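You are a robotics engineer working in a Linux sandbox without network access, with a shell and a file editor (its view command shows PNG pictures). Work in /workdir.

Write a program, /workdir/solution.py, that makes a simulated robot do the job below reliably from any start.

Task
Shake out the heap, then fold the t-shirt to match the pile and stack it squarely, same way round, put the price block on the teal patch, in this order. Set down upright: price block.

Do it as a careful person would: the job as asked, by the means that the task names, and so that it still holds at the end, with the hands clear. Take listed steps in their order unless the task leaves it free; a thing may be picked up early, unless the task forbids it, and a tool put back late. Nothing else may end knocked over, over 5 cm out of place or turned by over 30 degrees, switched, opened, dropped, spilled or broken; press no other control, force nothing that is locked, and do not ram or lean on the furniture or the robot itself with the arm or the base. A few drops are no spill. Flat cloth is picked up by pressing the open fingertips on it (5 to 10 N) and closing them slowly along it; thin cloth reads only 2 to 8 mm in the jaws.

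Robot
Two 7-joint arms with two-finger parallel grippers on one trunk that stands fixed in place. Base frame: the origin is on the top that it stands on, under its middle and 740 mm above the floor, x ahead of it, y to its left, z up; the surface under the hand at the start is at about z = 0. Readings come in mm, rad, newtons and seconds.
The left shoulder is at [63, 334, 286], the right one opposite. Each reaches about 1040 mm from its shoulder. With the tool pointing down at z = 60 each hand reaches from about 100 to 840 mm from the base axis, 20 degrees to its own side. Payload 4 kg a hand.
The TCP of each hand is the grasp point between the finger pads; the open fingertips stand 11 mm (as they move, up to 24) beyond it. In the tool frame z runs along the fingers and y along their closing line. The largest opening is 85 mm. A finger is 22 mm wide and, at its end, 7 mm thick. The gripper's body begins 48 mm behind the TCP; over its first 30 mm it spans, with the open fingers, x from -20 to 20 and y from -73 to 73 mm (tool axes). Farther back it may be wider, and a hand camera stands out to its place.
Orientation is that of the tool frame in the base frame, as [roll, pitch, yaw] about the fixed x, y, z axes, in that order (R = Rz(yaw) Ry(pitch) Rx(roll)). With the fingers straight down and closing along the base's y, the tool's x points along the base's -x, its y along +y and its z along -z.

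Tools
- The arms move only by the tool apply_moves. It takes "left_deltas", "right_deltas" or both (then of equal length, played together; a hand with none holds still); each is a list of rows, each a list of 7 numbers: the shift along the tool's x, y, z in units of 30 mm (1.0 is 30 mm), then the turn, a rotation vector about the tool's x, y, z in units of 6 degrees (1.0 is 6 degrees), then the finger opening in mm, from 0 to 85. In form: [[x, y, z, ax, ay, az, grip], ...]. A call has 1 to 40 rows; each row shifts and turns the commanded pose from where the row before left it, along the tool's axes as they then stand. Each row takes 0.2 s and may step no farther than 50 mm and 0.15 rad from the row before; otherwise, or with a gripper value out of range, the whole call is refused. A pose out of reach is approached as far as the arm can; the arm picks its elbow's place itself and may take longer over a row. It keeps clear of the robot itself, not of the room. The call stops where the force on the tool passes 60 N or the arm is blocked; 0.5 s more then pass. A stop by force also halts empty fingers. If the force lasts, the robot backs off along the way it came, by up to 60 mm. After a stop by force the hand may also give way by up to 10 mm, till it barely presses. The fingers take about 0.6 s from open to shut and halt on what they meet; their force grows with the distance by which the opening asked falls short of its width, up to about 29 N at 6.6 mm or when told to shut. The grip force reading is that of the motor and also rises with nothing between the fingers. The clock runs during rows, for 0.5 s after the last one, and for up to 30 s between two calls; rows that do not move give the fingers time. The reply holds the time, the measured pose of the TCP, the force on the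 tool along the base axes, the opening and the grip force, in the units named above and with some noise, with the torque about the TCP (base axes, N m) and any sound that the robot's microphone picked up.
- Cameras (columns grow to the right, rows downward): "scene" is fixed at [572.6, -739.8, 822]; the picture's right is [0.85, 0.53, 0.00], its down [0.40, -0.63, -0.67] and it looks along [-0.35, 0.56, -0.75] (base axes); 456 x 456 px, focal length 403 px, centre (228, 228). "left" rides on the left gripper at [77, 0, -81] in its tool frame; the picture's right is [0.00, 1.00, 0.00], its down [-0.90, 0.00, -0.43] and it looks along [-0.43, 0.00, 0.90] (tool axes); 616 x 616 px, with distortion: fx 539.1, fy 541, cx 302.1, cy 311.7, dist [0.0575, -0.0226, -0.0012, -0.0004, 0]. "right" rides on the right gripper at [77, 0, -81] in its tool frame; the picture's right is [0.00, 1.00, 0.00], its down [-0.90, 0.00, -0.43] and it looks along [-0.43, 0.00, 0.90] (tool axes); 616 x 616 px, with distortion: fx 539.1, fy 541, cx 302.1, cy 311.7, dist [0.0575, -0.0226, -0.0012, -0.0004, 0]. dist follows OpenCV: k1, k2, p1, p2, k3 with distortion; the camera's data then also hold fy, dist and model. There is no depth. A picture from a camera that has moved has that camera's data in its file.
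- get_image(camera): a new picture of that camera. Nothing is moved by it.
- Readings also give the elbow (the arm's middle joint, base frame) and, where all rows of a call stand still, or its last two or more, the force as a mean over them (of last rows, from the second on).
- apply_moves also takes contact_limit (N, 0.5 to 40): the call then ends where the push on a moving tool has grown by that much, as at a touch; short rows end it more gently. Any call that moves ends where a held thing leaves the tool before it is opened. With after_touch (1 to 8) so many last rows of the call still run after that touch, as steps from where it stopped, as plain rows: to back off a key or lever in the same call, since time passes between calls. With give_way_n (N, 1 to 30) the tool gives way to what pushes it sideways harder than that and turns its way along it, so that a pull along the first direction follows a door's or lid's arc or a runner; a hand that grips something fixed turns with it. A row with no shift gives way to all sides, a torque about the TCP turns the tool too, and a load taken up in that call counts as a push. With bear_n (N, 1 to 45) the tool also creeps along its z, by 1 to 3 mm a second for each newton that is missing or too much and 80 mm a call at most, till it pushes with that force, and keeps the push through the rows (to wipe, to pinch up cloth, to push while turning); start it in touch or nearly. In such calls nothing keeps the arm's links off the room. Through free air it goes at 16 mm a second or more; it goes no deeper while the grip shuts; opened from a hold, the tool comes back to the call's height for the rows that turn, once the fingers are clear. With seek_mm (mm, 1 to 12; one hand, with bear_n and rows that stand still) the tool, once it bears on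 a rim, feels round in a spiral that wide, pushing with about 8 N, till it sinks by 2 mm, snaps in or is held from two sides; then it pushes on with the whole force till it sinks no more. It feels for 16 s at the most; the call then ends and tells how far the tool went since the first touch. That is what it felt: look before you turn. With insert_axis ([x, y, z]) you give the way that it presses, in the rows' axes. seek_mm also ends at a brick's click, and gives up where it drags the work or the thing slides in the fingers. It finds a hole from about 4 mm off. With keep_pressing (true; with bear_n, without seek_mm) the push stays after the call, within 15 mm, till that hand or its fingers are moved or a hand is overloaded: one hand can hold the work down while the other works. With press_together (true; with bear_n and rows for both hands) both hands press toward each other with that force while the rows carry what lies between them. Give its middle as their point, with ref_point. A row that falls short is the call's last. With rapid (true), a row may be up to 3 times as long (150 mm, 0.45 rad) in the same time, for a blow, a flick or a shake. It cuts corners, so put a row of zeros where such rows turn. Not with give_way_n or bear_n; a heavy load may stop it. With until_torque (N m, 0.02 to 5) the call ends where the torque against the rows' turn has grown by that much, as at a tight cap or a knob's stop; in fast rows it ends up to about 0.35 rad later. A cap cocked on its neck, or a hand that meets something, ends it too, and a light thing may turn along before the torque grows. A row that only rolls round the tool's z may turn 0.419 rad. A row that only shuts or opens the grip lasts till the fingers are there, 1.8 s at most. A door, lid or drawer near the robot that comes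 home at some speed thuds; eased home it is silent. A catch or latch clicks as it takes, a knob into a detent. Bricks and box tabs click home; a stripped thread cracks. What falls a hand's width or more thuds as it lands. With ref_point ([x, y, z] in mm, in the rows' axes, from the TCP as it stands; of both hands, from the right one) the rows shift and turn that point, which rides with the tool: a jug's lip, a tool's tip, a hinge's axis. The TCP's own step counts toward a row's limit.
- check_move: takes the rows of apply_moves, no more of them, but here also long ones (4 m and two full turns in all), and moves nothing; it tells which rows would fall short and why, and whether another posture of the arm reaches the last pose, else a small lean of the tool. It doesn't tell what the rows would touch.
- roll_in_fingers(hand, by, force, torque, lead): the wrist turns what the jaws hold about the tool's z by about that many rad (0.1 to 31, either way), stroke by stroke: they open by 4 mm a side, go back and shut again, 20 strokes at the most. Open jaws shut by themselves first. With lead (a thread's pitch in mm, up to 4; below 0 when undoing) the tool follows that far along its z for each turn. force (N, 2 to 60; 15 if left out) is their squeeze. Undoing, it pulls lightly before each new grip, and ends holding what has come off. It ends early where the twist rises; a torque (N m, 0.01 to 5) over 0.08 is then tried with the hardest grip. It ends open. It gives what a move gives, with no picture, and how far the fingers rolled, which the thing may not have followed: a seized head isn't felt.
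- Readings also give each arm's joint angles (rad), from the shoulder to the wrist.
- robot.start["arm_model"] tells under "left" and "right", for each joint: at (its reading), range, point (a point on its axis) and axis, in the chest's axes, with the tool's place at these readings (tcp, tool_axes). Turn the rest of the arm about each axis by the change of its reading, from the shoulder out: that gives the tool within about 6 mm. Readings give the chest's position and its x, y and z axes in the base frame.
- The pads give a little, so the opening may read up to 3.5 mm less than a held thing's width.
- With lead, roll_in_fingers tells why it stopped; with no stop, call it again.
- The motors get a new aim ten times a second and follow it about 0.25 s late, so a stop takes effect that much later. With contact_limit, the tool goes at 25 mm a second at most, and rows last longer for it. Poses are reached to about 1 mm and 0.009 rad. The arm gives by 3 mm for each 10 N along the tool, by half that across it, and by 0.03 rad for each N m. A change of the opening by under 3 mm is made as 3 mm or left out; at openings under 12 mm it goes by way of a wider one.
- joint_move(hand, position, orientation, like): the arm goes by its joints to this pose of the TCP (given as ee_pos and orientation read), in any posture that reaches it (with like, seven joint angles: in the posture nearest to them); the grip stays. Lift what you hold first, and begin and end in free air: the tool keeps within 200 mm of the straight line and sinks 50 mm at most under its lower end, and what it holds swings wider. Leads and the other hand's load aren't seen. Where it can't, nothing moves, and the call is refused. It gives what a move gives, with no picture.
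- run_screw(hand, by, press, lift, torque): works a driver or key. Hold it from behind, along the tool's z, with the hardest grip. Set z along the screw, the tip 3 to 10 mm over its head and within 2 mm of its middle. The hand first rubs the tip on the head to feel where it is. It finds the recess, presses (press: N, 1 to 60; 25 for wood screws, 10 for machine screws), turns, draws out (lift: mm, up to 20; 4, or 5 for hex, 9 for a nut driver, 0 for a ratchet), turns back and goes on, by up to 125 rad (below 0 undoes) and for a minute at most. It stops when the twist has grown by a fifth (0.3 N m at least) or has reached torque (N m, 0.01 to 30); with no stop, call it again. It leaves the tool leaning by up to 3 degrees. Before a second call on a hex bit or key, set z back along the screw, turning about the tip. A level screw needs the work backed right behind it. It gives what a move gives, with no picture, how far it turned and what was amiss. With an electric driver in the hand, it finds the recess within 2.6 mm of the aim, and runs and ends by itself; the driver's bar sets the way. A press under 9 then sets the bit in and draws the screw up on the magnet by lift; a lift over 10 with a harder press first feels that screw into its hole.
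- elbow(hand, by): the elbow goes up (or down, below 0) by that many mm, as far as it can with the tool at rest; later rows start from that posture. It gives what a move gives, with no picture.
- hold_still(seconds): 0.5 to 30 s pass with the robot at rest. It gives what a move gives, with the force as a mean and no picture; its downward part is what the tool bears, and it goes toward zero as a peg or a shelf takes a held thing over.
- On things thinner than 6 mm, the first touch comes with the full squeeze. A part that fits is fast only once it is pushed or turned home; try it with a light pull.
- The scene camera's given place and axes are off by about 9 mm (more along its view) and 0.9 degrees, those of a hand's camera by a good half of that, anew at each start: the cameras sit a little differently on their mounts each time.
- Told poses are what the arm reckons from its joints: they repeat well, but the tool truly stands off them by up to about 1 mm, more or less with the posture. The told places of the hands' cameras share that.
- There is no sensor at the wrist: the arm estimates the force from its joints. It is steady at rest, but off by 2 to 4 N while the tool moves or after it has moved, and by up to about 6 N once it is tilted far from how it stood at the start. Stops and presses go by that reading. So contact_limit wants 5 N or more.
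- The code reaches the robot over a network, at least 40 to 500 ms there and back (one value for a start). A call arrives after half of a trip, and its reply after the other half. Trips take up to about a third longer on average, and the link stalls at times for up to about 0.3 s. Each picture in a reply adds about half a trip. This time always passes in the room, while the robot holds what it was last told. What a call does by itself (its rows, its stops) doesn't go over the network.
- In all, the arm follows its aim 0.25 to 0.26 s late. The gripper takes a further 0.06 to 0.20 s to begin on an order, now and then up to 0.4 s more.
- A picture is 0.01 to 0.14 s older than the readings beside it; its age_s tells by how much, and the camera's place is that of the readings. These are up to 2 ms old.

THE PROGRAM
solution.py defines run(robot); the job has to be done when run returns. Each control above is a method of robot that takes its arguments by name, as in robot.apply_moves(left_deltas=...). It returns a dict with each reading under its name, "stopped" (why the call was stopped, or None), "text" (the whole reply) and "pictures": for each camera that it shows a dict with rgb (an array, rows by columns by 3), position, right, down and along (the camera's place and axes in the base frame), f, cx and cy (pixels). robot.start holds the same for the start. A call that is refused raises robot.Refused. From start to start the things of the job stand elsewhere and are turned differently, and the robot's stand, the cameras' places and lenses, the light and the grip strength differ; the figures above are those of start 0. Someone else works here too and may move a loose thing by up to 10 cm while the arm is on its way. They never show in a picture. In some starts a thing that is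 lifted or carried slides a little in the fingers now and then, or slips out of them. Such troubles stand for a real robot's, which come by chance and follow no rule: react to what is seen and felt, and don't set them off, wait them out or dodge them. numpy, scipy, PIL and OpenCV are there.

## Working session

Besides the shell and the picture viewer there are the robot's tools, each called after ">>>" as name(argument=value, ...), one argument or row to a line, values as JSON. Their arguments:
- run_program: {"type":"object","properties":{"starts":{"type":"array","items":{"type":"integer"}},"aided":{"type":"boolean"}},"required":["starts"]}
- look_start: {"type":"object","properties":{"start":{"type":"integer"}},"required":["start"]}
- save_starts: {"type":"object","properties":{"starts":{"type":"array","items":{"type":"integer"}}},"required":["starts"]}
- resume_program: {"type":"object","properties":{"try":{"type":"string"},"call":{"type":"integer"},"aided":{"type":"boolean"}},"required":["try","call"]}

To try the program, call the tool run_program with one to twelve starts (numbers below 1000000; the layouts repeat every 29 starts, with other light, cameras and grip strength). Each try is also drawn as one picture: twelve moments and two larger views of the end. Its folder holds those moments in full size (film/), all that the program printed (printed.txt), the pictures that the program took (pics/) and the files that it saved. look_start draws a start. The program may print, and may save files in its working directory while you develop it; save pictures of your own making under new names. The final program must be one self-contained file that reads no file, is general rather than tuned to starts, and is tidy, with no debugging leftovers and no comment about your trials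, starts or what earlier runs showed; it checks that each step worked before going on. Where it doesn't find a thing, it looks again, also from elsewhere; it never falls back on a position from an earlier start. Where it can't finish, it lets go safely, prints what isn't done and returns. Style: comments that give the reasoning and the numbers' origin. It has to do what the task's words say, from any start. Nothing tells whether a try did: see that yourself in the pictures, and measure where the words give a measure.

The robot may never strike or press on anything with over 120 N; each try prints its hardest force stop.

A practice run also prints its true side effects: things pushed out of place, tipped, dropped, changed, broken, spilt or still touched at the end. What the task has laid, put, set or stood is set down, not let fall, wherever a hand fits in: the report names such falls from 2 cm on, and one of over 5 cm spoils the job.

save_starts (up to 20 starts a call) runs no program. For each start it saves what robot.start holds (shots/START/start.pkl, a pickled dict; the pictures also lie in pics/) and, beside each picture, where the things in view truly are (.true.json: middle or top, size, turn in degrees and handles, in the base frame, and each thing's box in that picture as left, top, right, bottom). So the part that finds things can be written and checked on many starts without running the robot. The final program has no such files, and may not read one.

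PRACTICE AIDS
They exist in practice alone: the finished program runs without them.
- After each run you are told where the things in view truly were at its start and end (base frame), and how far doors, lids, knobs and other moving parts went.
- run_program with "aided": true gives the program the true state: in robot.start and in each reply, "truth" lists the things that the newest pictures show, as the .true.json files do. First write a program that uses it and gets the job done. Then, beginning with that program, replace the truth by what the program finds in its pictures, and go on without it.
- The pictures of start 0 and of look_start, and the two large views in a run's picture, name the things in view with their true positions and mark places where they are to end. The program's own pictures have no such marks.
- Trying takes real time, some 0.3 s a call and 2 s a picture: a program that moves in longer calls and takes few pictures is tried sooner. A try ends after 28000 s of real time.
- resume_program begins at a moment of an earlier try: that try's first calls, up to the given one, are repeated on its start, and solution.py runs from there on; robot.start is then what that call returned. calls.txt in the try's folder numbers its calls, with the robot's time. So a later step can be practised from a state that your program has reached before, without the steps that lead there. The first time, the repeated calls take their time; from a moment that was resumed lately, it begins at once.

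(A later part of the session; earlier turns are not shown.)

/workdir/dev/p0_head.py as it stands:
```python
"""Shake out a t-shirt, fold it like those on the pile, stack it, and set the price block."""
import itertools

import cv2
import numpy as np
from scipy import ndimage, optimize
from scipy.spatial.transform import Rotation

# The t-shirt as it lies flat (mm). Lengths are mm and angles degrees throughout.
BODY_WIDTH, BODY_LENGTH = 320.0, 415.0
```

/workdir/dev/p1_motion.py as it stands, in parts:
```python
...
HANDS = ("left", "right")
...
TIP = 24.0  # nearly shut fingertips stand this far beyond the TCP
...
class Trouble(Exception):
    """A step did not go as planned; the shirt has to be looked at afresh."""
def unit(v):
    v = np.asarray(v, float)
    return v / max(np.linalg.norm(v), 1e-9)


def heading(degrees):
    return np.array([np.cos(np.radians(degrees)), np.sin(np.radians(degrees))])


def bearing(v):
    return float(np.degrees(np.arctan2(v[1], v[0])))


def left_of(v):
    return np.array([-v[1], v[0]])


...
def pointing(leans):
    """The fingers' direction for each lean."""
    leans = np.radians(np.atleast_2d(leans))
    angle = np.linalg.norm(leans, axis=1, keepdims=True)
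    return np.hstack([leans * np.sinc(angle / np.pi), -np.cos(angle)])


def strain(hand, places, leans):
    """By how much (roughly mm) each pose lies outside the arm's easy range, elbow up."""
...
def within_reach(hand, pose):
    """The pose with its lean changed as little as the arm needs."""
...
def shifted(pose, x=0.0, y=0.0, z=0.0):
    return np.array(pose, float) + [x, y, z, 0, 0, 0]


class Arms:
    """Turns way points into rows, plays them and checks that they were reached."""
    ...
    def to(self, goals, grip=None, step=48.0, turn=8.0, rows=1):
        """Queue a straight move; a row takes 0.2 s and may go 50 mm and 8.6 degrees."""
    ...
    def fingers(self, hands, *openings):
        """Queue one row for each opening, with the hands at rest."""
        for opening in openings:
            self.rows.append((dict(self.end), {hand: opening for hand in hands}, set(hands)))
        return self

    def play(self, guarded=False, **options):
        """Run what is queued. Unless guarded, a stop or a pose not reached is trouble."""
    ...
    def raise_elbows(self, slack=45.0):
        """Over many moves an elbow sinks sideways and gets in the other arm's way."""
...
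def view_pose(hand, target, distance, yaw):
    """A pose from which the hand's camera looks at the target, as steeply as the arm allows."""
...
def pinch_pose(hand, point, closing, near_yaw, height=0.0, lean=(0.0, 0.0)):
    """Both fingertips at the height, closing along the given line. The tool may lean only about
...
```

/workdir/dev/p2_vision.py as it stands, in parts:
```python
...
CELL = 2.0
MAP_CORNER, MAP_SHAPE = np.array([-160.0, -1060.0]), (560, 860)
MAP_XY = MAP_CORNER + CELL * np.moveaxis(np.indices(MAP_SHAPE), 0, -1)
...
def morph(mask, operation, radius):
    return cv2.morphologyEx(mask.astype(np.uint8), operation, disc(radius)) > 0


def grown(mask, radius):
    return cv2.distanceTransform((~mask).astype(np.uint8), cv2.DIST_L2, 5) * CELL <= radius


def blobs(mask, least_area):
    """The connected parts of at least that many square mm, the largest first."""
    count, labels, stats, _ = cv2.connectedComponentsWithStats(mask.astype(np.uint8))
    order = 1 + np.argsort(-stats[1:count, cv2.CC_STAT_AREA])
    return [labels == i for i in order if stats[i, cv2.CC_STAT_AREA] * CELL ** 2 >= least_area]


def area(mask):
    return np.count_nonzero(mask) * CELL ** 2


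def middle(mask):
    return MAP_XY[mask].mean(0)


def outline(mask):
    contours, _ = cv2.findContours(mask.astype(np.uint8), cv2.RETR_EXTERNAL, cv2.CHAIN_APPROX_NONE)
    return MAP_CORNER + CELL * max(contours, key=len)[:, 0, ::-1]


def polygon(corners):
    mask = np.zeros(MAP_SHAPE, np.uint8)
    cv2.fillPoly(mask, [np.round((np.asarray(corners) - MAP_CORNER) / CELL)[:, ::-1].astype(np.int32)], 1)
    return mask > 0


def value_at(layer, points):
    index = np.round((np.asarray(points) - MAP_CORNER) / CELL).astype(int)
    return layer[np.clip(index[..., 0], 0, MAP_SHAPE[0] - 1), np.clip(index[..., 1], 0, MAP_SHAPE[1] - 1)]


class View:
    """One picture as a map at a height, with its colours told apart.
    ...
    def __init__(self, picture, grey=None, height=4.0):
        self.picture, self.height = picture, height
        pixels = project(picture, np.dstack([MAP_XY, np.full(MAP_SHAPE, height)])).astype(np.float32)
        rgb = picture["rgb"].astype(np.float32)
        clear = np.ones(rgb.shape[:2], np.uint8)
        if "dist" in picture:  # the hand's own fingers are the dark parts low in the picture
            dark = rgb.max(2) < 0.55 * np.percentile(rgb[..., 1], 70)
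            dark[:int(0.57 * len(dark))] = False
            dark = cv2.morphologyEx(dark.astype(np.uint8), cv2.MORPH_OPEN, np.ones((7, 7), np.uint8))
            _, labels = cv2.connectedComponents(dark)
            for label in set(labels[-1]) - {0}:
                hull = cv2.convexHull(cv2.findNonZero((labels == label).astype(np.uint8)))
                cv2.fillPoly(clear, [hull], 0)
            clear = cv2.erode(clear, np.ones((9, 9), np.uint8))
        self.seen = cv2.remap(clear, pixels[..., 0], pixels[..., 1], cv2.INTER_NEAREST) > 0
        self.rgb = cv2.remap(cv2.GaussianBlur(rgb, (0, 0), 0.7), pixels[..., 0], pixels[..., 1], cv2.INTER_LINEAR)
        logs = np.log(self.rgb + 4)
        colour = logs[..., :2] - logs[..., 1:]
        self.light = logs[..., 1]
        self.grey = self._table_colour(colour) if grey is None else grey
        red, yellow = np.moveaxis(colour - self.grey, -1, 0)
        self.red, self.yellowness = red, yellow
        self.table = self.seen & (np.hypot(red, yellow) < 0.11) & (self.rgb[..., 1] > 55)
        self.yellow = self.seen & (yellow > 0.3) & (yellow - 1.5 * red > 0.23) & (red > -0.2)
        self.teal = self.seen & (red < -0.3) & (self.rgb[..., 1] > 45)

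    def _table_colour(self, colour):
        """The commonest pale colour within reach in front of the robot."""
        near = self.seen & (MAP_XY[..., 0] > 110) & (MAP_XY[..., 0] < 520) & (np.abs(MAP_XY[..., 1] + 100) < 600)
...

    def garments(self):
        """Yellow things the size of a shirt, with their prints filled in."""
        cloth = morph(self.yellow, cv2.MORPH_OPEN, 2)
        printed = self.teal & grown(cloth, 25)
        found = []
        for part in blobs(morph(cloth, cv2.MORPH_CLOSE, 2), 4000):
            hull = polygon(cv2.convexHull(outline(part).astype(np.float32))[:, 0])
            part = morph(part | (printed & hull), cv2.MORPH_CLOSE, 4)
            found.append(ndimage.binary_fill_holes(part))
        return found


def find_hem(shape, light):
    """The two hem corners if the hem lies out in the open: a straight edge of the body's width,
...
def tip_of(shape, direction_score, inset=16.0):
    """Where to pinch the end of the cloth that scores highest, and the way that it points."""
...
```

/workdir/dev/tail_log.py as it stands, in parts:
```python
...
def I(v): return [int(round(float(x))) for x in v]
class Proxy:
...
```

```bash
cd /workdir && cat > dev/p2b_things.py <<'E'
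def rectangle(shape):
    """Middle, direction of the long side, length and width."""
    centre, (a, b), angle = cv2.minAreaRect(outline(shape).astype(np.float32))
    return np.array(centre), heading(angle if a >= b else angle + 90), max(a, b), min(a, b)


def box(centre, along, length, width):
    return np.array([centre + i * length / 2 * along + j * width / 2 * left_of(along)
                     for i, j in ((1, 1), (-1, 1), (-1, -1), (1, -1))])


def find_pile(view):
    """Middle, direction from the collar to the fold, length and width of the top shirt."""
    for shape in view.garments():
        centre, along, length, width = rectangle(shape)
        printed = shape & view.teal
        if (view.whole(shape) and 190 < length < 265 and 150 < width < 215
                and area(shape) > 0.87 * length * width and area(printed) > 1000):
            # The chest print lies in the half away from the collar.
            return centre, along * np.sign((middle(printed) - centre) @ along), length, width
    return None


def find_patch(view):
    """Middle and long direction of the one teal thing that is a plain rectangle."""
    for shape in blobs(morph(view.teal, cv2.MORPH_OPEN, 2), 2500):
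        _, along, length, width = rectangle(shape)
        if view.whole(shape) and 65 < length < 95 and 40 < width < 62 and area(shape) > 0.88 * length * width:
            return middle(shape), along
    return None


def find_block(view):
    """Middle and long direction of the block's top, 50 x 26 mm; from aside a flank shows too."""
    for shape in blobs(morph(view.orange, cv2.MORPH_OPEN, 4), 800):
        centre, along, length, width = rectangle(shape)
        around = grown(shape, 10) & ~shape
        if (view.whole(shape) and 42 < length < 72 and 19 < width < 46
                and area(shape) > 0.75 * length * width and area(around & view.yellow) < 0.5 * area(around)):
            return centre, along
    return None


def remounted(picture, error):
    """The picture with its camera shifted and turned, in its own axes, by the mount's error."""
    axes = np.column_stack([picture[name] for name in ("right", "down", "along")])
    right, down, along = (axes @ Rotation.from_rotvec(np.radians(error[3:])).as_matrix()).T
    return {**picture, "position": picture["position"] + axes @ error[:3],
            "right": right, "down": down, "along": along}


def mount_error(sightings, height):
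    """The error that makes all sightings of one point agree, given (picture, apparent place)."""
    def misfit(error):
        places = []
        for picture, place in sightings:
            true, ray = remounted(picture, error), np.array([*place, height]) - picture["position"]
            ray = sum(true[name] * (ray @ picture[name]) for name in ("right", "down", "along"))
            places.append((true["position"] + ray * (height - true["position"][2]) / ray[2])[:2])
        # A sighting is good to about 1 mm; mounts are off by about 6 mm and half a degree.
        return np.r_[(places - np.mean(places, 0)).ravel(), error[:3] / 6, error[3:] / 0.5]

    return optimize.least_squares(misfit, np.zeros(6), loss="soft_l1", f_scale=2).x


E
python3 - <<'E'
s=open('/workdir/dev/p2_vision.py').read()
s=s.replace('''        self.red, self.yellowness = red, yellow
''','')
s=s.replace('''(self.rgb[..., 1] > 45)

''','''(self.rgb[..., 1] > 45)
        self.orange = self.seen & ~self.yellow & (red > 0.13) & (yellow > 0.28)

''')
s=s.replace('''    def garments(self):
        """Yellow things the size of a shirt, with their prints filled in."""
        cloth = morph(self.yellow, cv2.MORPH_OPEN, 2)
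''','''    def whole(self, shape):
        """Whether no part of the shape is cut off by the picture's edge or a finger."""
        return area(grown(shape, 5) & ~self.seen) < 40

    def covered_by(self, corners, top):
        """The part of the map that a thing with this ground plan and height hides."""
        camera = self.picture["position"]
        raised = camera[:2] + (corners - camera[:2]) * (camera[2] - self.height) / (camera[2] - top)
        return polygon(cv2.convexHull(np.vstack([corners, raised]).astype(np.float32))[:, 0])

    def garments(self, leave_out=False):
        """Yellow things the size of a shirt, with their prints filled in."""
        cloth = morph(self.yellow & np.logical_not(leave_out), cv2.MORPH_OPEN, 2)
''')
open('/workdir/dev/p2_vision.py','w').write(s)
E
cat > dev/p3_job.py <<'E'
# ---------------------------------------------------------------------------
# The job
# ---------------------------------------------------------------------------

PILE_TOP, BOARD_TOP, BLOCK_TOP = 46.0, 6.0, 34.0
PINCH_OPENING, PINCH_FORCE = 36.0, 7.0
CLEAR = 125.0  # a TCP this high keeps the fingertips above the heap, the pile and the block
LEFT_REST = np.array([400.0, 270, 360, 140, 0, 0])
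RIGHT_REST = np.array([380.0, -450, 360, 150, 0, 0])
# Where to look when a thing is not where it was first sought.
LOOKOUTS = {"left": [(350, 80), (450, -50), (450, 230), (220, 200), (220, -50)],
            "right": [(330, -520), (200, -680), (450, -350), (450, -680), (300, -180), (80, -600)]}


class Job:
    def __init__(self, robot):
        self.robot, self.arms = robot, Arms(robot)
        self.grey, self.mount = {}, {hand: np.zeros(6) for hand in HANDS}
        self.pile = self.spot = self.edge = self.shirt_at = None

    # ----- looking

    def travel(self, goals):
        """Move empty hands through free air, by the joints if rows don't get them there."""
        arms = self.arms
        low = {h: shifted(arms.end[h], z=CLEAR - arms.end[h][2]) for h in goals if arms.end[h][2] < CLEAR - 10}
        if low:
            arms.to(low)
        try:
            arms.to(goals, 85).play()
        except Trouble:
            for hand, pose in goals.items():
                if np.linalg.norm(arms.pose[hand] - within_reach(hand, pose)) > 15:
                    arms.swing(hand, within_reach(hand, pose))
        arms.raise_elbows()

    def snap(self, hand, height):
        picture = self.robot.get_image(camera=hand)["pictures"][hand]
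        view = View(remounted(picture, self.mount[hand]), self.grey.get(hand), height)
        self.grey.setdefault(hand, view.grey)
        return view

    def look(self, hand, target, distance=620.0, height=4.0, yaw=None):
        """Look down at the target, with the other hand out of the way."""
        yaw = {"left": 130.0, "right": 165.0}[hand] if yaw is None else yaw
        goals = {"left": LEFT_REST, "right": RIGHT_REST}
        goals[hand] = view_pose(hand, (*target, height), distance, yaw)
        self.travel(goals)
        return self.snap(hand, height)

    def seek(self, hand, finder, what, height, first=None, distance=620.0):
        for target in ([] if first is None else [first]) + LOOKOUTS[hand]:
            found = finder(self.look(hand, target, distance, height))
            if found is not None:
                return found
        raise Trouble(f"the {what} is not to be seen")

    def find_shirt(self):
        """The loose shirt's shape, from a picture that shows all of it if there is such a one."""
        centre, along, length, width = self.pile
        targets, best = [self.shirt_at] + LOOKOUTS["right"], None
        for attempt in range(8):
            view = self.look("right", targets.pop(0), 680)
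            shapes = view.garments(view.covered_by(box(centre, along, length + 30, width + 30), PILE_TOP + 4))
            if shapes:
                best = shapes[0], view
                aim = MAP_XY[shapes[0]]
                aim = (aim.min(0) + aim.max(0)) / 2
                moved, self.shirt_at = np.linalg.norm(aim - self.shirt_at), aim
                if view.whole(shapes[0]) or (attempt and moved < 25):
                    break
                targets.insert(0, aim)
            if not targets:
                break
        if best is None:
            raise Trouble("the shirt is not to be seen")
        return best

    # ----- getting to know the table

    def survey(self):
        # The arms start in all sorts of postures.
        self.arms.swing("left", view_pose("left", LOOKOUTS["left"][0], 620, 130))
        self.arms.swing("right", RIGHT_REST)
        patch, _ = self.seek("left", find_patch, "teal patch", BOARD_TOP)
        for hand in HANDS:
            self.calibrate(hand, patch)
        self.pile = self.seek("left", find_pile, "pile", PILE_TOP, patch * 0.7, 520)
        self.pile = self.seek("left", find_pile, "pile", PILE_TOP, self.pile[0], 480)
        self.choose_spot()

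    def calibrate(self, hand, patch):
        """Sight the patch from near and far, from two sides and in several parts of the picture."""
        sightings = []
        for yaw, distance, aside in ((110, 560, 150), (110, 560, -150), (110, 300, 0),
                                     (230, 300, 0), (230, 560, -150), (230, 560, 150)):
            try:
                view = self.look(hand, patch + aside * heading(yaw + 90), distance, BOARD_TOP, yaw)
            except Trouble:
                continue
            found = find_patch(view)
            if found:
                sightings.append((view.picture, found[0]))
        if len(sightings) >= 3:
            self.mount[hand] = mount_error(sightings, BOARD_TOP)

    def choose_spot(self):
        """Find where the spread shirt fits, its hem toward the robot and near to both arms."""
        free, seen = np.zeros(MAP_SHAPE, bool), np.zeros(MAP_SHAPE, bool)
        centre, along, length, width = self.pile
        pile = polygon(box(centre, along, length + 30, width + 30))
        self.shirt_at = np.array(LOOKOUTS["right"][0], float)
        for target in ((380, -200), (380, -520)):
            view = self.look("right", target, 680)
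            loose = view.garments(view.covered_by(box(centre, along, length + 30, width + 30), PILE_TOP + 4))
            if loose:
                free |= grown(loose[0], 8)
                self.shirt_at = middle(loose[0])
            free |= view.table
            seen |= view.seen
        free = morph(free, cv2.MORPH_CLOSE, 6)
        # Lying on the board or the pile is worse than overhanging the table's edge.
        bad = np.where(free, 0, np.where(seen, 1, 0.2)) * np.where(grown(pile, 110), 4, 1)
        total = cv2.integral(bad.astype(float)) * CELL ** 2
        best = None
        for x, y in itertools.product(range(136, 400, 4), range(-560, -40, 4)):
            (i0, j0), (i1, j1) = ((np.array([[x - 10, y - 270], [x + BODY_LENGTH + 10, y + 270]]) - MAP_CORNER)
                                  / CELL).astype(int)
            cost = (total[i1, j1] - total[i0, j1] - total[i1, j0] + total[i0, j0]) / 100 + 0.4 * (abs(x - 230) - y)
            if best is None or cost < best[0]:
                best = cost, np.array([x, y], float)
        self.spot = best[1]
        ahead = self.spot[0] + np.arange(200.0, 500, CELL)
        lanes = self.spot[1] + np.arange(-150.0, 151, 30)
        on_table = value_at(free, np.stack(np.meshgrid(ahead, lanes), -1))
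        self.edge = ahead[0] + CELL * np.median(on_table.sum(1))

    # ----- handling cloth

    def pinch(self, poses):
        """Press the open fingertips on the cloth and close them slowly along it."""
        arms = self.arms
        goals = {hand: shifted(pose, z=CLEAR - TIP) for hand, pose in poses.items()}
        arms.to(goals, PINCH_OPENING).to({h: shifted(pose, z=4) for h, pose in poses.items()}).play()
        arms.fingers(poses, *(PINCH_OPENING * np.array([1, 2 / 3, 1 / 3, 0, 0])))
        arms.play(guarded=True, bear_n=PINCH_FORCE)
        self.check_hold(poses)

    def check_hold(self, hands):
        for hand in hands:
            if self.arms.width(hand) < 0.8:
                raise Trouble(f"the {hand} hand holds no cloth")

    def carried(self, hand, x, y, z, lean=(0.0, 0.0)):
        """The pose that puts the pinched cloth at this point, with the yaw that the hand has."""
        pose = np.array([x, y, z + TIP, self.arms.end[hand][3], *lean])
        for _ in range(3):
            pose = within_reach(hand, np.r_[pose[:4], lean])
            pose[:3] = np.array([x, y, z]) - TIP * pointing(pose[4:])[0]
            pose[2] += 14 * np.sin(np.radians(np.linalg.norm(pose[4:])))  # a leaning finger's corner
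        return pose

    def held_at(self, hand):
        pose = self.arms.end[hand]
        return pose[:3] + TIP * pointing(pose[4:])[0]

    def release(self, hands, pressed=False):
        arms = self.arms
        arms.fingers(hands, 15, PINCH_OPENING, PINCH_OPENING)
        if pressed:
            arms.play(guarded=True, bear_n=4)
        arms.to({hand: shifted(arms.end[hand], z=80) for hand in hands}, step=30).play()

    def shake(self, hands):
        arms = self.arms
        rest = {hand: arms.end[hand] for hand in hands}
        for swing in (45, -45, 45, -45, 45, -45, 0):
            arms.to({hand: shifted(pose, x=swing) for hand, pose in rest.items()}, step=140, turn=20)
        arms.play(rapid=True)
        self.check_hold(hands)

    def let_go(self):
        """Lay whatever is still held on the bare table, open the hands and lift them."""
        arms = self.arms
        arms.rows, arms.end = [], dict(arms.pose)
        holding = [hand for hand in HANDS if arms.grip[hand] == 0 and arms.width(hand) >= 0.8]
        for hand in HANDS:
            if hand not in holding and arms.pose[hand][2] < CLEAR:
                arms.fingers([hand], *[max(arms.grip[hand], PINCH_OPENING)] * 3)
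                arms.to({hand: shifted(arms.end[hand], z=CLEAR)})
        if len(holding) == 1:
            other, rest = ("right", shifted(RIGHT_REST, y=-250)) if holding == ["left"] else ("left", LEFT_REST)
            arms.to({other: rest})
        if holding and max(self.held_at(hand)[2] for hand in holding) > 30:
            aside = np.mean([self.held_at(hand)[1] for hand in holding]) - self.spot[1] - 60 * (len(holding) == 1)
            places = {hand: self.held_at(hand) - [0, aside, 0] for hand in holding}
            arms.to({h: self.carried(h, self.spot[0] + 230, p[1], max(p[2], 250)) for h, p in places.items()})
            arms.to({h: self.carried(h, self.spot[0] + 90, p[1], 8) for h, p in places.items()})
            self.shirt_at = self.spot + [200, 0]
        if holding:
            self.release(holding)
        arms.play()

    # ----- shaking out

    def shake_out(self):
        """Bring the shirt to lie open, face down, with its hem toward the robot.

        Hung from one tip, the shirt's lowest point is another tip. Held by two tips and drawn over
        the table, it shows a third. Once both hem corners show, it is spread out by these."""
        stage = None
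        for _ in range(10):
            shape, view = self.find_shirt()
            hem = find_hem(shape, view.light)
            if hem is not None:
                body = Body(shape, *hem)
                face_up = area(shape & view.teal) > 600
                if body.lies_open() and not face_up:
                    return body
                grips = [corner_grip(shape, corner) for corner in sorted(hem, key=lambda c: -c[1])]
                if face_up and body.up[0] > 0.5:
                    stage = self.hang_from(*grips[1])
                else:
                    stage = self.spread(*grips)
            elif stage is None:
                stage = self.hang_from(*self.heap_tip(shape))
            else:
                stage = self.spread(*self.next_tips(shape, stage))
        raise Trouble("the shirt would not lie open")

    def heap_tip(self, shape):
        """The tip that stands out most, on the side toward the middle of the table."""
        centre = middle(shape)
        core = morph(shape, cv2.MORPH_OPEN, 45)
        off_core = cv2.distanceTransform((~core).astype(np.uint8), cv2.DIST_L2, 5) * CELL
        toward = unit(self.pile[0] - centre)
        return tip_of(shape, lambda p: np.minimum(value_at(off_core, p), 200) + 0.3 * (p - centre) @ toward)

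    def next_tips(self, shape, stage):
        """The grips for the left and the right hand, given the line or point last held."""
        left = tip_of(shape, lambda p: -np.linalg.norm(p - stage[0] - [0, 60], axis=1))
        if len(stage) == 1:
            return left, tip_of(shape, lambda p: np.linalg.norm(p - stage[0], axis=1))
        right = tip_of(shape, lambda p: -np.linalg.norm(p - stage[1] + [0, 60], axis=1))
        far = tip_of(shape, lambda p: p[:, 0])
        return (left, far) if far[0][1] < (stage[0][1] + stage[1][1]) / 2 - 30 else (far, right)

    def hang_from(self, point, outward):
        """Shake the shirt by one tip and lay it out to the left, that tip first."""
        arms = self.arms
        self.pinch({"right": pinch_pose("right", point, left_of(outward), 150)})
        x, y = self.spot + [190, 220]
        arms.to({"right": self.carried("right", *(0.7 * point + 0.3 * np.array([x, y - 560])), 180)})
        arms.to({"right": self.carried("right", x, y - 560, 520)}).play()
        self.shake(["right"])
        for back, z in ((330, 240), (120, 60), (0, 5)):
            arms.to({"right": self.carried("right", x, y - back, z)})
        self.release(["right"])
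        self.shirt_at = self.spot + [190, 0]
        return [np.array([x, y])]

    def spread(self, left, right, over_edge=True, pressed=False):
        """Shake the shirt between both hands and draw it onto the table toward the robot."""
        arms = self.arms
        self.pinch({"left": pinch_pose("left", left[0], left_of(left[1]), 130),
                    "right": pinch_pose("right", right[0], left_of(right[1]), 150)})
        middle_of, half = (left[0] + right[0]) / 2, (left[0] - right[0]) / 2
        half *= 1 - 6 / np.linalg.norm(half)  # the pinches have taken up some cloth

        def line(x, z, y=self.spot[1], half=np.array([0, np.linalg.norm(half)])):
            return {hand: self.carried(hand, x + side * half[0], y + side * half[1], z)
                    for hand, side in zip(HANDS, (1, -1))}

        arms.to(line(middle_of[0], 100, middle_of[1], half)).to(line(self.edge - 120, 440)).play()
        self.shake(HANDS)
        x = self.spot[0] + 12
        if over_edge and self.edge < x + 470:
            way = (self.edge + 60, 430), (self.edge + 60, 110), (self.edge - 60, 40), (x + 50, 25), (x, 4)
        else:
            way = (self.edge - 10, 430), (self.edge - 230, 150), (x + 60, 35), (x, 4)
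        for station in way:
            arms.to(line(*station))
        arms.play()
        held = [self.held_at(hand)[:2] for hand in HANDS]
        self.release(HANDS, pressed)
        self.shirt_at = self.spot + [210, 0]
        return held

E
cat >> dev/p2b_things.py <<'E'
def corner_grip(shape, corner):
    return tip_of(shape, lambda points: -np.linalg.norm(points - corner, axis=1))


class Body:
    """The spread shirt's own axes: up from the middle of the hem, and across to the left."""

    def __init__(self, shape, a, b):
        self.shape = shape
        self.origin, self.up = (a + b) / 2, unit(left_of(b - a))
        for _ in range(2):  # the hem's corners may be curled, so go by the straight sides
            up, across = self.own(outline(shape)).T
            side = (up > 50) & (up < 220) & (np.abs(across) > 100)
            terms = np.c_[up, across > 0, across < 0][side]
            slope, left, right = np.linalg.lstsq(terms, across[side], rcond=None)[0]
            start = np.median(up[(up < 50) & (np.abs(across) < 110)])
            self.origin, self.width = self.place(start, (left + right) / 2), left - right
            self.up = unit(self.up + slope * left_of(self.up))
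        up, across = self.own(outline(shape)).T
        self.length = up[np.abs(across) < 100].max()

    def own(self, points):
        return (points - self.origin) @ np.array([self.up, left_of(self.up)]).T

    def place(self, up, across):
        return self.origin + up * self.up + across * left_of(self.up)

    def lies_open(self):
        return (self.up[0] > 0.95 and self.width > 0.92 * BODY_WIDTH and self.length > 0.92 * BODY_LENGTH
                and area(self.shape) > 0.9 * BODY_WIDTH * BODY_LENGTH)


E
cat > dev/build.sh <<'E'
#!/bin/sh
cd /workdir/dev; cat p0_head.py p1_motion.py p2_vision.py p2b_things.py p3_job.py p4_fold.py p5_run.py "$@" > ../solution.py
E
chmod +x dev/build.sh; touch dev/p4_fold.py dev/p5_run.py
```

```text
(no output)
```

```bash
cd /workdir && cat > dev/p5_run.py <<'E'
    # ----- the price block

    def set_block(self):
        patch = self.seek("left", find_patch, "teal patch", BOARD_TOP, self.pile[0] + 120 * self.pile[1], 420)
        near = patch[0] + 150 * left_of(self.pile[1])
        for _ in range(6):
            near, along = self.seek("left", find_block, "price block", BLOCK_TOP, near, 480)
            yaw = (bearing(along) - 10) % 180 + 100
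            block = find_block(self.look("left", near, 270, BLOCK_TOP, yaw))
            if block is None:
                continue
            # The patch is 12 mm wider than the block on each side.
            if np.linalg.norm(block[0] - patch[0]) < 7 and abs(block[1] @ patch[1]) > 0.98:
                return
            try:
                self.move_block(block, patch)
                near = patch[0]
            except Trouble:
                self.arms.fingers(["left"], 72, 72, 72).play()
        raise Trouble("the price block is not on the teal patch")

    def move_block(self, block, patch):
        """Take the block by its ends and carry it just clear of the board, where a slip does no harm."""
        arms = self.arms
        yaw = (bearing(block[1]) - 10) % 180 + 100
        turn = (bearing(patch[1]) - bearing(block[1]) + 90) % 180 - 90
        height = BLOCK_TOP - 3  # the fingertips then end 10 mm above the table

        def at(place, z, yaw, tilt):
            return np.array([*place, z, yaw, *(tilt * heading(yaw))])

        # The tool keeps one tilt throughout, so that the block stays upright.
        def cost(tilt):
            ends = np.array([at(block[0], height, yaw, tilt), at(patch[0], height, yaw + turn, tilt)])
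            return 5 * strain("left", ends[:, :3], ends[:, 4:]).sum() + abs(tilt)

        tilt = min(range(-30, 31, 2), key=cost)
        arms.to({"left": at(block[0], BLOCK_TOP + 30, yaw, tilt)}, 72).play()
        arms.to({"left": at(block[0], height, yaw, tilt)}, step=5).play(guarded=True, contact_limit=8)
        if arms.pose["left"][2] > height + 5:
            raise Trouble("the fingers met something")
        arms.fingers(["left"], 56, 48, 40, 40).play()
        if not 44 < arms.width("left") < 54:
            raise Trouble("the block is not in the fingers")
        # Round the pile: first out to the patch's distance, then sideways.
        corner = block[0] + self.pile[1] * max(0, (patch[0] - block[0]) @ self.pile[1])
        for place, heading_then in ((block[0], yaw), (corner, yaw), (patch[0], yaw + turn)):
            arms.to({"left": at(place, height + BOARD_TOP + 10, heading_then, tilt)}, step=25)
        arms.play()
        arms.to({"left": at(patch[0], height - 1, yaw + turn, tilt)}, step=1.5).play(guarded=True, contact_limit=6)
        arms.fingers(["left"], 50, 60, 72, 72).to({"left": shifted(arms.end["left"], z=70)}, step=25).play()

E
cat > dev/e6.py <<'E'
def run(robot):
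    r=Proxy(robot); job=Job(r)
    job.survey()
    T={t['name']:t for t in robot.start['truth'][::-1]}
    print('mount',np.round(job.mount['left'],1),np.round(job.mount['right'],1),'pile',I(job.pile[0]),round(bearing(job.pile[1]),1),I(job.pile[2:]),'spot',I(job.spot),'edge',job.edge)
    shape,view=job.find_shirt(); p,o=job.heap_tip(shape)
    print('tip',I(p),I([bearing(o)]))
    print('R patch',find_patch(job.look('right',job.pile[0]+120*job.pile[1],680,6))[0].round(1))
    job.set_block()
E
dev/build.sh tail_log.py e6.py; python3 -c "import solution"
cat > dev/fake.py <<'E'
"""kinematic stand-in: replays nothing, only checks reach and crashes"""
E
```

```text
(no output)
```

>>> run_program(
  starts=[1,10,12,21,24,39],
  aided=true,
)

```text
start 1: the program ran to its end; ended at 112 s after 56 calls; force stops 0; side effects: none; picture: runs/009_start1/film.png
truly, at the start (base frame, mm): rumpled yellow t-shirt middle [114.0, -630.0, 28.0], its own corners (two of the hem, then the upper outer ends) [[171.0, -662.0, 2.0], [163.0, -571.0, 2.0], [140.0, -537.0, 1.0], [137.0, -721.0, 1.0]], the middle of its top edge [21.0, -588.0, 2.0], 20% lying open; price block middle [456.0, 133.0, 17.0], turned 85.0 degrees; teal patch top [390.0, -90.0, 6.0], turned 88.0 degrees; folded yellow t-shirt middle [240.0, -24.0, 37.0], turned 89.0 degrees; shirt board middle [268.0, -27.0, 3.0], turned 88.0 degrees; folded yellow t-shirt middle [233.0, -24.0, 16.0], turned 88.0 degrees
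truly, at the end (base frame, mm): rumpled yellow t-shirt middle [114.0, -630.0, 28.0], its own corners (two of the hem, then the upper outer ends) [[171.0, -662.0, 2.0], [163.0, -571.0, 2.0], [140.0, -537.0, 1.0], [137.0, -721.0, 1.0]], the middle of its top edge [21.0, -588.0, 2.0], 20% lying open; price block middle [391.0, -90.0, 23.0], turned 88.0 degrees; teal patch top [390.0, -90.0, 6.0], turned 88.0 degrees; folded yellow t-shirt middle [240.0, -24.0, 37.0], turned 89.0 degrees; shirt board middle [268.0, -27.0, 3.0], turned 88.0 degrees; folded yellow t-shirt middle [233.0, -24.0, 16.0], turned 88.0 degrees
mount [-6.4  1.6 16.8 -0.1 -0.   0.2] [  0.9  -2.3 -11.1   0.1  -0.3   0.5] pile [243, -26] -0.0 [218, 176] spot [136, -412] edge 524.0
tip [127, -532] [86]
R patch [389.7 -91. ]

start 10: the program ran to its end; ended at 146 s after 59 calls; force stops 2, the hardest at 70 N; side effects: none; picture: runs/009_start10/film.png
truly, at the start (base frame, mm): rumpled yellow t-shirt middle [524.0, -376.0, 28.0], its own corners (two of the hem, then the upper outer ends) [[564.0, -324.0, 2.0], [472.0, -319.0, 2.0], [436.0, -338.0, 1.0], [617.0, -365.0, 1.0]], the middle of its top edge [469.0, -462.0, 2.0], 20% lying open; price block middle [254.0, 406.0, 17.0], turned 134.0 degrees; teal patch top [323.0, 235.0, 6.0], turned 140.0 degrees; folded yellow t-shirt middle [178.0, 158.0, 37.0], turned 141.0 degrees; shirt board middle [198.0, 179.0, 3.0], turned 140.0 degrees; folded yellow t-shirt middle [176.0, 148.0, 16.0], turned 140.0 degrees
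truly, at the end (base frame, mm): rumpled yellow t-shirt middle [524.0, -376.0, 28.0], its own corners (two of the hem, then the upper outer ends) [[564.0, -324.0, 2.0], [472.0, -319.0, 2.0], [436.0, -338.0, 1.0], [617.0, -365.0, 1.0]], the middle of its top edge [469.0, -462.0, 2.0], 20% lying open; price block middle [323.0, 235.0, 23.0], turned 140.0 degrees; teal patch top [323.0, 235.0, 6.0], turned 140.0 degrees; folded yellow t-shirt middle [178.0, 158.0, 37.0], turned 141.0 degrees; shirt board middle [198.0, 179.0, 3.0], turned 140.0 degrees; folded yellow t-shirt middle [176.0, 148.0, 16.0], turned 140.0 degrees; pad of kraft card middle [336.0, -612.0, 9.0], turned 142.0 degrees
mount [-2.7  2.6 -4.  -0.5  0.5  0. ] [ 2.3 -3.7  0.3  0.3  0.2  0.2] pile [182, 154] 51.8 [218, 184] spot [248, -204] edge 724.0
tip [478, -293] [110]
R patch [322.5 235.5]

start 12: the program crashed; ended at 41 s after 20 calls; force stops 0; side effects: none; picture: runs/009_start12/film.png
truly, at the start (base frame, mm): rumpled yellow t-shirt middle [244.0, -718.0, 28.0], its own corners (two of the hem, then the upper outer ends) [[304.0, -744.0, 2.0], [287.0, -654.0, 2.0], [261.0, -623.0, 1.0], [277.0, -806.0, 1.0]], the middle of its top edge [148.0, -685.0, 2.0], 20% lying open; price block middle [568.0, 10.0, 17.0], turned 90.0 degrees; teal patch top [485.0, -139.0, 6.0], turned 83.0 degrees; folded yellow t-shirt middle [343.0, -59.0, 37.0], turned 83.0 degrees; folded yellow t-shirt middle [336.0, -53.0, 16.0], turned 82.0 degrees; shirt board middle [371.0, -64.0, 3.0], turned 83.0 degrees
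truly, at the end (base frame, mm): rumpled yellow t-shirt middle [244.0, -718.0, 28.0], its own corners (two of the hem, then the upper outer ends) [[304.0, -744.0, 2.0], [287.0, -654.0, 2.0], [261.0, -623.0, 1.0], [277.0, -806.0, 1.0]], the middle of its top edge [148.0, -685.0, 2.0], 20% lying open; price block middle [568.0, 10.0, 17.0], turned 90.0 degrees; teal patch top [485.0, -139.0, 6.0], turned 83.0 degrees; napkin middle [251.0, 353.0, 20.0], its own corners [[259.0, 265.0, 1.0], [273.0, 335.0, 6.0], [260.0, 457.0, 1.0], [169.0, 294.0, 1.0]], 24% lying open
Traceback (most recent call last):
  File "solution.py", line 904, in run
    job.survey()
    ~~~~~~~~~~^^
  File "solution.py", line 611, in survey
    self.calibrate(hand, patch)
    ~~~~~~~~~~~~~~^^^^^^^^^^^^^
  File "solution.py", line 622, in calibrate
    view = self.look(hand, patch + aside * heading(yaw + 90), distance, BOARD_TOP, yaw)
  File "solution.py", line 573, in look
    return self.snap(hand, height)
           ~~~~~~~~~^^^^^^^^^^^^^^
  File "solution.py", line 562, in snap
    picture = self.robot.get_image(camera=hand)["pictures"][hand]
              ~~~~~~~~~~~~~~~~~~~~^^^^^^^^^^^^^
  File "solution.py", line 899, in call
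    log('      ', [I(c) for c in t['own_corners']], 'neck', I(t['neck']), 'open', t['lies_open'], 'top', t['top_z'])
                                                              ~^^^^^^^^
KeyError: 'neck'

start 21: the program ran to its end; ended at 109 s after 56 calls; force stops 0; side effects: none; picture: runs/009_start21/film.png
truly, at the start (base frame, mm): rumpled yellow t-shirt middle [99.0, -596.0, 28.0], its own corners (two of the hem, then the upper outer ends) [[164.0, -601.0, 2.0], [118.0, -521.0, 2.0], [83.0, -501.0, 1.0], [158.0, -668.0, 1.0]], the middle of its top edge [-3.0, -596.0, 2.0], 21% lying open; price block middle [467.0, 125.0, 17.0], turned 93.0 degrees; teal patch top [396.0, -4.0, 6.0], turned 88.0 degrees; folded yellow t-shirt middle [247.0, 64.0, 37.0], turned 88.0 degrees; shirt board middle [276.0, 61.0, 3.0], turned 88.0 degrees; folded yellow t-shirt middle [241.0, 65.0, 16.0], turned 87.0 degrees
truly, at the end (base frame, mm): rumpled yellow t-shirt middle [99.0, -596.0, 28.0], its own corners (two of the hem, then the upper outer ends) [[164.0, -601.0, 2.0], [118.0, -521.0, 2.0], [83.0, -501.0, 1.0], [158.0, -668.0, 1.0]], the middle of its top edge [-3.0, -596.0, 2.0], 21% lying open; price block middle [396.0, -4.0, 23.0], turned 90.0 degrees; teal patch top [396.0, -4.0, 6.0], turned 88.0 degrees; folded yellow t-shirt middle [247.0, 64.0, 37.0], turned 88.0 degrees; shirt board middle [276.0, 61.0, 3.0], turned 88.0 degrees; folded yellow t-shirt middle [241.0, 65.0, 16.0], turned 87.0 degrees
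mount [ 1.6  0.2 -3.4 -0.2  0.3  0.1] [ 2.3 -4.6 -6.3  0.  -0.  -0.7] pile [251, 60] -1.2 [215, 181] spot [136, -328] edge 524.0
tip [81, -499] [88]
R patch [396.3  -4.2]

start 24: the program ran to its end; ended at 121 s after 60 calls; force stops 0; side effects: none; picture: runs/009_start24/film.png
truly, at the start (base frame, mm): rumpled yellow t-shirt middle [247.0, -422.0, 28.0], its own corners (two of the hem, then the upper outer ends) [[312.0, -432.0, 2.0], [273.0, -349.0, 2.0], [239.0, -326.0, 1.0], [301.0, -498.0, 1.0]], the middle of its top edge [146.0, -414.0, 2.0], 20% lying open; price block middle [562.0, 282.0, 17.0], turned 90.0 degrees; teal patch top [491.0, 175.0, 6.0], turned 86.0 degrees; folded yellow t-shirt middle [344.0, 247.0, 37.0], turned 87.0 degrees; folded yellow t-shirt middle [337.0, 249.0, 16.0], turned 86.0 degrees; shirt board middle [372.0, 243.0, 3.0], turned 86.0 degrees
truly, at the end (base frame, mm): rumpled yellow t-shirt middle [247.0, -422.0, 28.0], its own corners (two of the hem, then the upper outer ends) [[312.0, -432.0, 2.0], [273.0, -349.0, 2.0], [239.0, -326.0, 1.0], [301.0, -498.0, 1.0]], the middle of its top edge [146.0, -414.0, 2.0], 20% lying open; price block middle [492.0, 176.0, 23.0], turned 86.0 degrees; teal patch top [491.0, 175.0, 6.0], turned 86.0 degrees; folded yellow t-shirt middle [344.0, 247.0, 37.0], turned 87.0 degrees; shirt board middle [372.0, 243.0, 3.0], turned 86.0 degrees; folded yellow t-shirt middle [337.0, 249.0, 16.0], turned 86.0 degrees
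mount [-3.   0.3  4.2 -0.3 -0.1  0.4] [ 0.1 -0.6  0.9 -0.1  0.1  0.1] pile [349, 249] -1.7 [215, 179] spot [200, -148] edge 626.0
tip [239, -324] [86]
R patch [492.3 176.4]

start 39: the program ran to its end; ended at 123 s after 57 calls; force stops 2, the hardest at 68 N; side effects: none; picture: runs/009_start39/film.png
truly, at the start (base frame, mm): rumpled yellow t-shirt middle [525.0, -376.0, 28.0], its own corners (two of the hem, then the upper outer ends) [[564.0, -324.0, 2.0], [472.0, -319.0, 2.0], [436.0, -337.0, 1.0], [617.0, -365.0, 1.0]], the middle of its top edge [470.0, -462.0, 2.0], 20% lying open; price block middle [254.0, 406.0, 17.0], turned 134.0 degrees; teal patch top [323.0, 235.0, 6.0], turned 140.0 degrees; folded yellow t-shirt middle [178.0, 159.0, 37.0], turned 141.0 degrees; shirt board middle [198.0, 179.0, 3.0], turned 140.0 degrees; folded yellow t-shirt middle [176.0, 149.0, 16.0], turned 140.0 degrees
truly, at the end (base frame, mm): rumpled yellow t-shirt middle [525.0, -376.0, 28.0], its own corners (two of the hem, then the upper outer ends) [[564.0, -324.0, 2.0], [472.0, -319.0, 2.0], [436.0, -337.0, 1.0], [617.0, -365.0, 1.0]], the middle of its top edge [470.0, -462.0, 2.0], 20% lying open; price block middle [323.0, 234.0, 23.0], turned 140.0 degrees; teal patch top [323.0, 235.0, 6.0], turned 140.0 degrees; folded yellow t-shirt middle [178.0, 159.0, 37.0], turned 141.0 degrees; shirt board middle [198.0, 179.0, 3.0], turned 140.0 degrees; folded yellow t-shirt middle [176.0, 149.0, 16.0], turned 140.0 degrees; pad of kraft card middle [336.0, -612.0, 9.0], turned 142.0 degrees
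mount [ 5.8  0.8 -5.7  0.   0.6 -0.2] [-2.5  0.7  2.4 -0.1 -0.1 -0.2] pile [184, 154] 51.7 [216, 184] spot [248, -200] edge 716.0
tip [477, -295] [110]
R patch [322.9 234.4]
```

```bash
cd /workdir && grep -v "^      " runs/009_start10/log.txt | grep -v get_image | cut -c1-300 | head -50; grep -c . runs/009_start*/log.txt; grep -h "out of reach\|joint_move" runs/009_start{1,12,21,24,39}/log.txt | cut -c1-60,300-520 | head -30
```

```text
#1 [  11s t=8.1] call<swing joint_move {'hand': 'left', 'position': [396.28221534118404, 53.72769636765517, 517.4435244593966], 'orientation': [3.1050413221095297, -0.1518014248091315, -0.8698847064273845], 'like': [0.6376142999217328, 0.4363323129985824, 0.0, 1.3089969389957472, 0.0, 1.308996938995
#2 [  23s t=16.5] call<swing joint_move {'hand': 'right', 'position': [380.0, -450.0, 360.0], 'orientation': [3.141592653589793, 0.0, -0.5235987755982987], 'like': [-0.35877067027057225, 0.4363323129985824, 0.0, 1.3089969389957472, 0.0, 1.3089969389957472, -0.1648281053277266]}  L[396, 53, 517, 130,
#3 [  27s t=18.1] call<travel 3   L[396, 54, 524, 130, 4, -8] f[0, 1, 0] w=85.0 e691 R[380, -450, 360, 150, -10, 4] f[0, 0, 0] w=85.0 e696
#5 [  33s t=20.8] call<travel 4   L[350, 140, 436, 110, -16, -8] f[0, 2, 2] w=85.0 e696 R[380, -450, 360, 150, -10, 4] f[1, 1, 1] w=85.0 e695
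#7 [  41s t=24.5] call<travel 5   L[478, 340, 463, 110, 4, -20] f[-1, 2, 3] w=85.0 e693 R[379, -450, 360, 150, -10, 4] f[1, 0, 1] w=85.0 e697
#9 [  48s t=27.8] call<travel 7   L[338, 306, 195, 110, 0, -28] f[1, 3, 2] w=85.0 e697 R[381, -450, 360, 150, -10, 4] f[1, 0, 1] w=85.0 e696
#11 [  59s t=34.7] call<travel 24   L[319, 177, 201, 230, 8, 20] f[1, 3, 2] w=85.0 e694 R[381, -449, 360, 150, -10, 4] f[0, 2, 0] w=85.0 e696
#13 [  67s t=39.5] call<travel 11   L[377, 441, 423, 230, -12, -4] f[0, 1, 3] w=85.0 e693 R[380, -451, 359, 150, -10, 4] f[-1, 1, 1] w=85.0 e696
#15 [  76s t=44.1] call<travel 10   L[419, 90, 463, 230, 12, 16] f[2, 1, 1] w=85.0 e682 R[380, -450, 360, 150, -10, 4] f[0, 0, 1] w=85.0 e696
#17 [  90s t=50.3] call<travel 17   L[399, 268, 361, 140, -10, 2] f[3, 1, 4] w=85.0 e697 R[164, 108, 462, 110, 8, -4] f[1, 1, 0] w=85.0 e665
#19 [  98s t=54.4] call<travel 5   L[400, 271, 360, 140, -10, 2] f[1, 0, 3] w=85.0 e697 R[354, 182, 441, 110, 20, 0] f[2, 2, 2] w=85.0 e617
#21 [ 105s t=58.7] call<travel 6  stopped in row 4 (right hand): the force on the tool passed its limit at 70 N (the reading L[397, 295, 333, 139, -9, 5] f[1, 1, 2] w=85.0 e695 R[347, 203, 379, 105, 22, -1] f[1, 2, 1] w=85.0 e617
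#22 [ 110s t=61.8] call<travel 16  stopped in row 9 (left hand): the force on the tool passed its limit at 63 N (the readings L[382, 296, 328, 135, -6, 5] f[-7, 6, -3] w=85.0 e702 R[365, 184, 332, 154, 17, 14] f[-1, 1, -2] w=85.0 e649
#23 [ 116s t=65.5] call<travel 10  stopped in row 5 (left hand): the arm was blocked (hand on the other arm); the commanded p L[326, 317, 355, 131, -17, 7] f[-1, -1, 5] w=85.0 e690 R[340, 201, 373, 175, 14, 13] f[1, 1, 1] w=85.0 e638
#24 [ 123s t=69.7] call<swing joint_move {'hand': 'left', 'position': [400.0, 270.0, 360.0], 'orientation': [3.0554448796010494, 0.15594569860716367, -0.7048666746973389], 'like': [0.17778892129831617, 0.4363323129985824, 0.0, 1.3089969389957472, 0.0, 1.3089969389957472, 0.5203427794994157]}  L[401,
#25 [ 130s t=73.3] call<travel 7   L[400, 270, 360, 140, -10, 2] f[0, 3, 4] w=85.0 e697 R[421, 89, 463, 230, 12, 16] f[0, 2, 0] w=85.0 e655
#27 [ 140s t=78.8] call<travel 17   L[321, 61, 446, 130, -4, 4] f[0, 3, 3] w=85.0 e694 R[381, -452, 360, 150, -10, 4] f[1, 0, 1] w=85.0 e685
#29 [ 146s t=81.4] call<travel 3   L[237, 18, 396, 130, 0, 12] f[2, 3, 4] w=85.0 e692 R[381, -449, 360, 150, -10, 4] f[0, 2, 0] w=85.0 e687
#31 [ 152s t=85.0] call<travel 9  stopped in row 8 (right hand): the arm was blocked (upper arm on something outside); the c L[357, 204, 370, 137, -14, 6] f[0, 2, 5] w=85.0 e697 R[376, -485, 464, 162, 7, 24] f[1, 0, 0] w=85.0 e685 the right upper arm leant on something, up to 42 N hardest press of b
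#32 [ 155s t=86.7] call<swing joint_move {'hand': 'left', 'position': [400.0, 270.0, 360.0], 'orientation': [3.0554448796010494, 0.15594569860716367, -0.7048666746973389], 'like': [0.17778892129831617, 0.4363323129985824, 0.0, 1.3089969389957472, 0.0, 1.3089969389957472, 0.5203427794994157]}  L[400,
#33 [ 158s t=88.9] call<swing joint_move {'hand': 'right', 'position': [371.00830228312526, -503.04596514390755, 498.4090399478613], 'orientation': [-2.6162108193103046, -0.1776382971042758, -0.3096840635672242], 'like': [-0.9517840808590391, 0.4363323129985824, 0.0, 1.3089969389957472, 0.0, 1.30899
#35 [ 165s t=93.0] call<travel 7   L[400, 270, 360, 140, -10, 2] f[0, 3, 5] w=85.0 e697 R[402, -480, 582, 165, 12, -8] f[0, 1, 3] w=85.0 e704 hardest press of base, trunk or arm so far: 36 N
#37 [ 171s t=95.8] call<travel 3   L[400, 270, 360, 140, -10, 2] f[0, 2, 4] w=85.0 e698 R[470, -490, 569, 165, 20, 8] f[1, 3, 2] w=85.0 e690 hardest press of base, trunk or arm so far: 36 N
#39 [ 183s t=101.1] call<travel 14   L[400, 270, 360, 140, -10, 2] f[0, 0, 4] w=85.0 e696 R[237, 91, 564, 165, 16, 12] f[0, 2, 0] w=85.0 e679 hardest press of base, trunk or arm so far: 36 N
#41 [ 193s t=106.5] call<travel 13   L[360, 331, 299, 130, -12, -24] f[0, 2, 3] w=85.0 e696 R[384, -448, 360, 150, -10, 4] f[0, 0, 0] w=85.0 e688 hardest press of base, trunk or arm so far: 36 N
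#43 [ 200s t=110.2] call<travel 5   L[258, 496, 372, 130, 0, -36] f[-1, 2, 3] w=85.0 e695 R[380, -450, 360, 150, -10, 4] f[1, 1, 1] w=85.0 e689 hardest press of base, trunk or arm so far: 36 N
#45 [ 212s t=117.9] call<travel 25   L[252, 313, 181, 225, 4, 36] f[3, 1, 5] w=85.0 e694 R[379, -450, 360, 150, -10, 4] f[1, 1, 1] w=85.0 e689 hardest press of base, trunk or arm so far: 36 N
#47 [ 221s t=122.0] call<move_block 10   L[258, 403, 63, 223, -7, -7] f[1, 1, 4] w=72.4 e670 hardest press of base, trunk or arm so far: 36 N
#48 [ 224s t=124.3] call<move_block 7 {'contact_limit': 8}  L[257, 402, 32, 223, -8, -7] f[-2, 1, 5] w=72.4 e646 hardest press of base, trunk or arm so far: 36 N
#49 [ 228s t=126.3] call<move_block 4   L[256, 402, 32, 223, -8, -7] f[-1, 1, 5] w=50.0 e646 hardest press of base, trunk or arm so far: 36 N
#50 [ 234s t=129.2] call<move_block 10   L[322, 235, 47, 230, -6, -8] f[1, 2, 3] w=50.0 e652 hardest press of base, trunk or arm so far: 36 N
#51 [ 239s t=132.0] call<move_block 12 {'contact_limit': 6} stopped in row 9 (left hand): the force on the tool changed by as much as was asked; the c L[323, 235, 38, 230, -6, -8] f[1, 1, 4] w=50.0 e645 hardest press of base, trunk or arm so far: 36 N
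#52 [ 244s t=134.7] call<move_block 7   L[323, 236, 108, 230, -6, -8] f[1, 0, 3] w=72.1 e682 hardest press of base, trunk or arm so far: 36 N
#53 [ 249s t=138.7] call<travel 15   L[427, 278, 398, 130, -8, -16] f[0, 1, 4] w=84.7 e694 R[379, -450, 360, 150, -10, 4] f[1, 1, 1] w=85.0 e689 hardest press of base, trunk or arm so far: 36 N
#55 [ 259s t=145.0] call<travel 22   L[308, 184, 201, 229, 8, 20] f[1, 3, 3] w=84.7 e697 R[379, -450, 360, 150, -10, 4] f[0, 1, 1] w=85.0 e689 hardest press of base, trunk or arm so far: 36 N
runs/009_start1/log.txt:80
runs/009_start10/log.txt:77
runs/009_start12/log.txt:29
runs/009_start21/log.txt:80
runs/009_start24/log.txt:82
runs/009_start39/log.txt:75
#1 [  10s t=7.3] call<swing joint_move {'hand': 'left', 'pos57472, 0.23505032607543186]}  L[396, 54, 517, 130, 4, -8] f[2, -1, 0] w=85.3 e693 R[373, -471, 351, 0, 0, 0] f[0, 0, 0] w=85.3 e704
#2 [  22s t=15.4] call<swing joint_move {'hand': 'right', 'p, 4, -8] f[2, -1, 0] w=85.3 e693 R[380, -450, 360, 150, 0, 0] f[1, -1, 0] w=85.3 e705
#1 [  11s t=7.4] call<swing joint_move {'hand': 'left', 'pos57472, 0.23505032607543186]}  L[396, 54, 518, 130, 4, -8] f[1, -2, -2] w=85.2 e693 R[463, -554, 293, 0, 0, 0] f[0, 0, 0] w=85.2 e670
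#2 [  22s t=14.8] call<swing joint_move {'hand': 'right', 'p, 4, -8] f[1, -2, -1] w=85.2 e693 R[380, -450, 360, 150, 0, 0] f[0, 1, 0] w=85.2 e705
#1 [  10s t=7.2] call<swing joint_move {'hand': 'left', 'pos57472, 0.23505032607543186]}  L[396, 54, 517, 130, 4, -8] f[0, -1, -4] w=85.3 e692 R[351, -519, 363, 0, 0, 0] f[0, 0, 0] w=85.3 e705
#2 [  20s t=14.9] call<swing joint_move {'hand': 'right', 'p, 4, -8] f[0, -1, -4] w=85.3 e692 R[380, -450, 360, 150, 0, 0] f[2, 0, 0] w=85.3 e705
#1 [  11s t=7.6] call<swing joint_move {'hand': 'left', 'pos57472, 0.23505032607543186]}  L[396, 54, 518, 130, 4, -8] f[0, 1, 0] w=85.3 e692 R[417, -349, 276, 0, 0, 0] f[0, 0, 0] w=85.3 e585
#2 [  21s t=14.3] call<swing joint_move {'hand': 'right', 'p, 4, -8] f[0, 1, 0] w=85.3 e692 R[380, -450, 360, 150, 0, 0] f[0, 0, 0] w=85.3 e705
#21 [  87s t=46.2] call<travel 5   L[400, 270, 360, 140, -10
#25 [ 102s t=56.1] call<travel 7   L[402, 275, 375, 140, -7,
#26 [ 106s t=58.6] call<swing joint_move {'hand': 'left', 'p, 274, 375, 140, -7, -3] f[-4, 16, 26] w=85.3 e701 R[378, 198, 388, 227, 8, 15] f[4, -14, -28] w=85.3 e641
#27 [ 111s t=61.6] call<swing joint_move {'hand': 'right', '89957472, -0.24770025941907114]}  L[400, 270, 360, 140, -10, 2] f[0, 0, 0] w=85.3 e697 R[350, 224, 464, 230, 12, 16] f[0, 0, 0] w=85.3 e639
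#29 [ 115s t=63.3] call<travel 7   L[400, 270, 360, 140, -10
#30 [ 120s t=66.8] call<swing joint_move {'hand': 'right', '89957472, 0.32898120076921694]}  L[400, 270, 360, 140, -10, 2] f[0, 0, 0] w=85.3 e697 R[580, 30, 463, 230, 12, 16] f[0, 1, 0] w=85.3 e626
#1 [  11s t=7.4] call<swing joint_move {'hand': 'left', 'pos57472, 0.23505032607543186]}  L[396, 54, 518, 130, 4, -8] f[-1, 1, 1] w=85.3 e692 R[426, -172, 339, 0, 0, 0] f[0, 0, 0] w=85.3 e691
#2 [  24s t=16.1] call<swing joint_move {'hand': 'right', 'p, 4, -8] f[-1, 1, 0] w=85.3 e692 R[380, -450, 360, 150, 0, 0] f[-1, 0, -1] w=85.3 e705
#23 [ 104s t=56.1] call<travel 11   L[400, 273, 356, 140, -1
```

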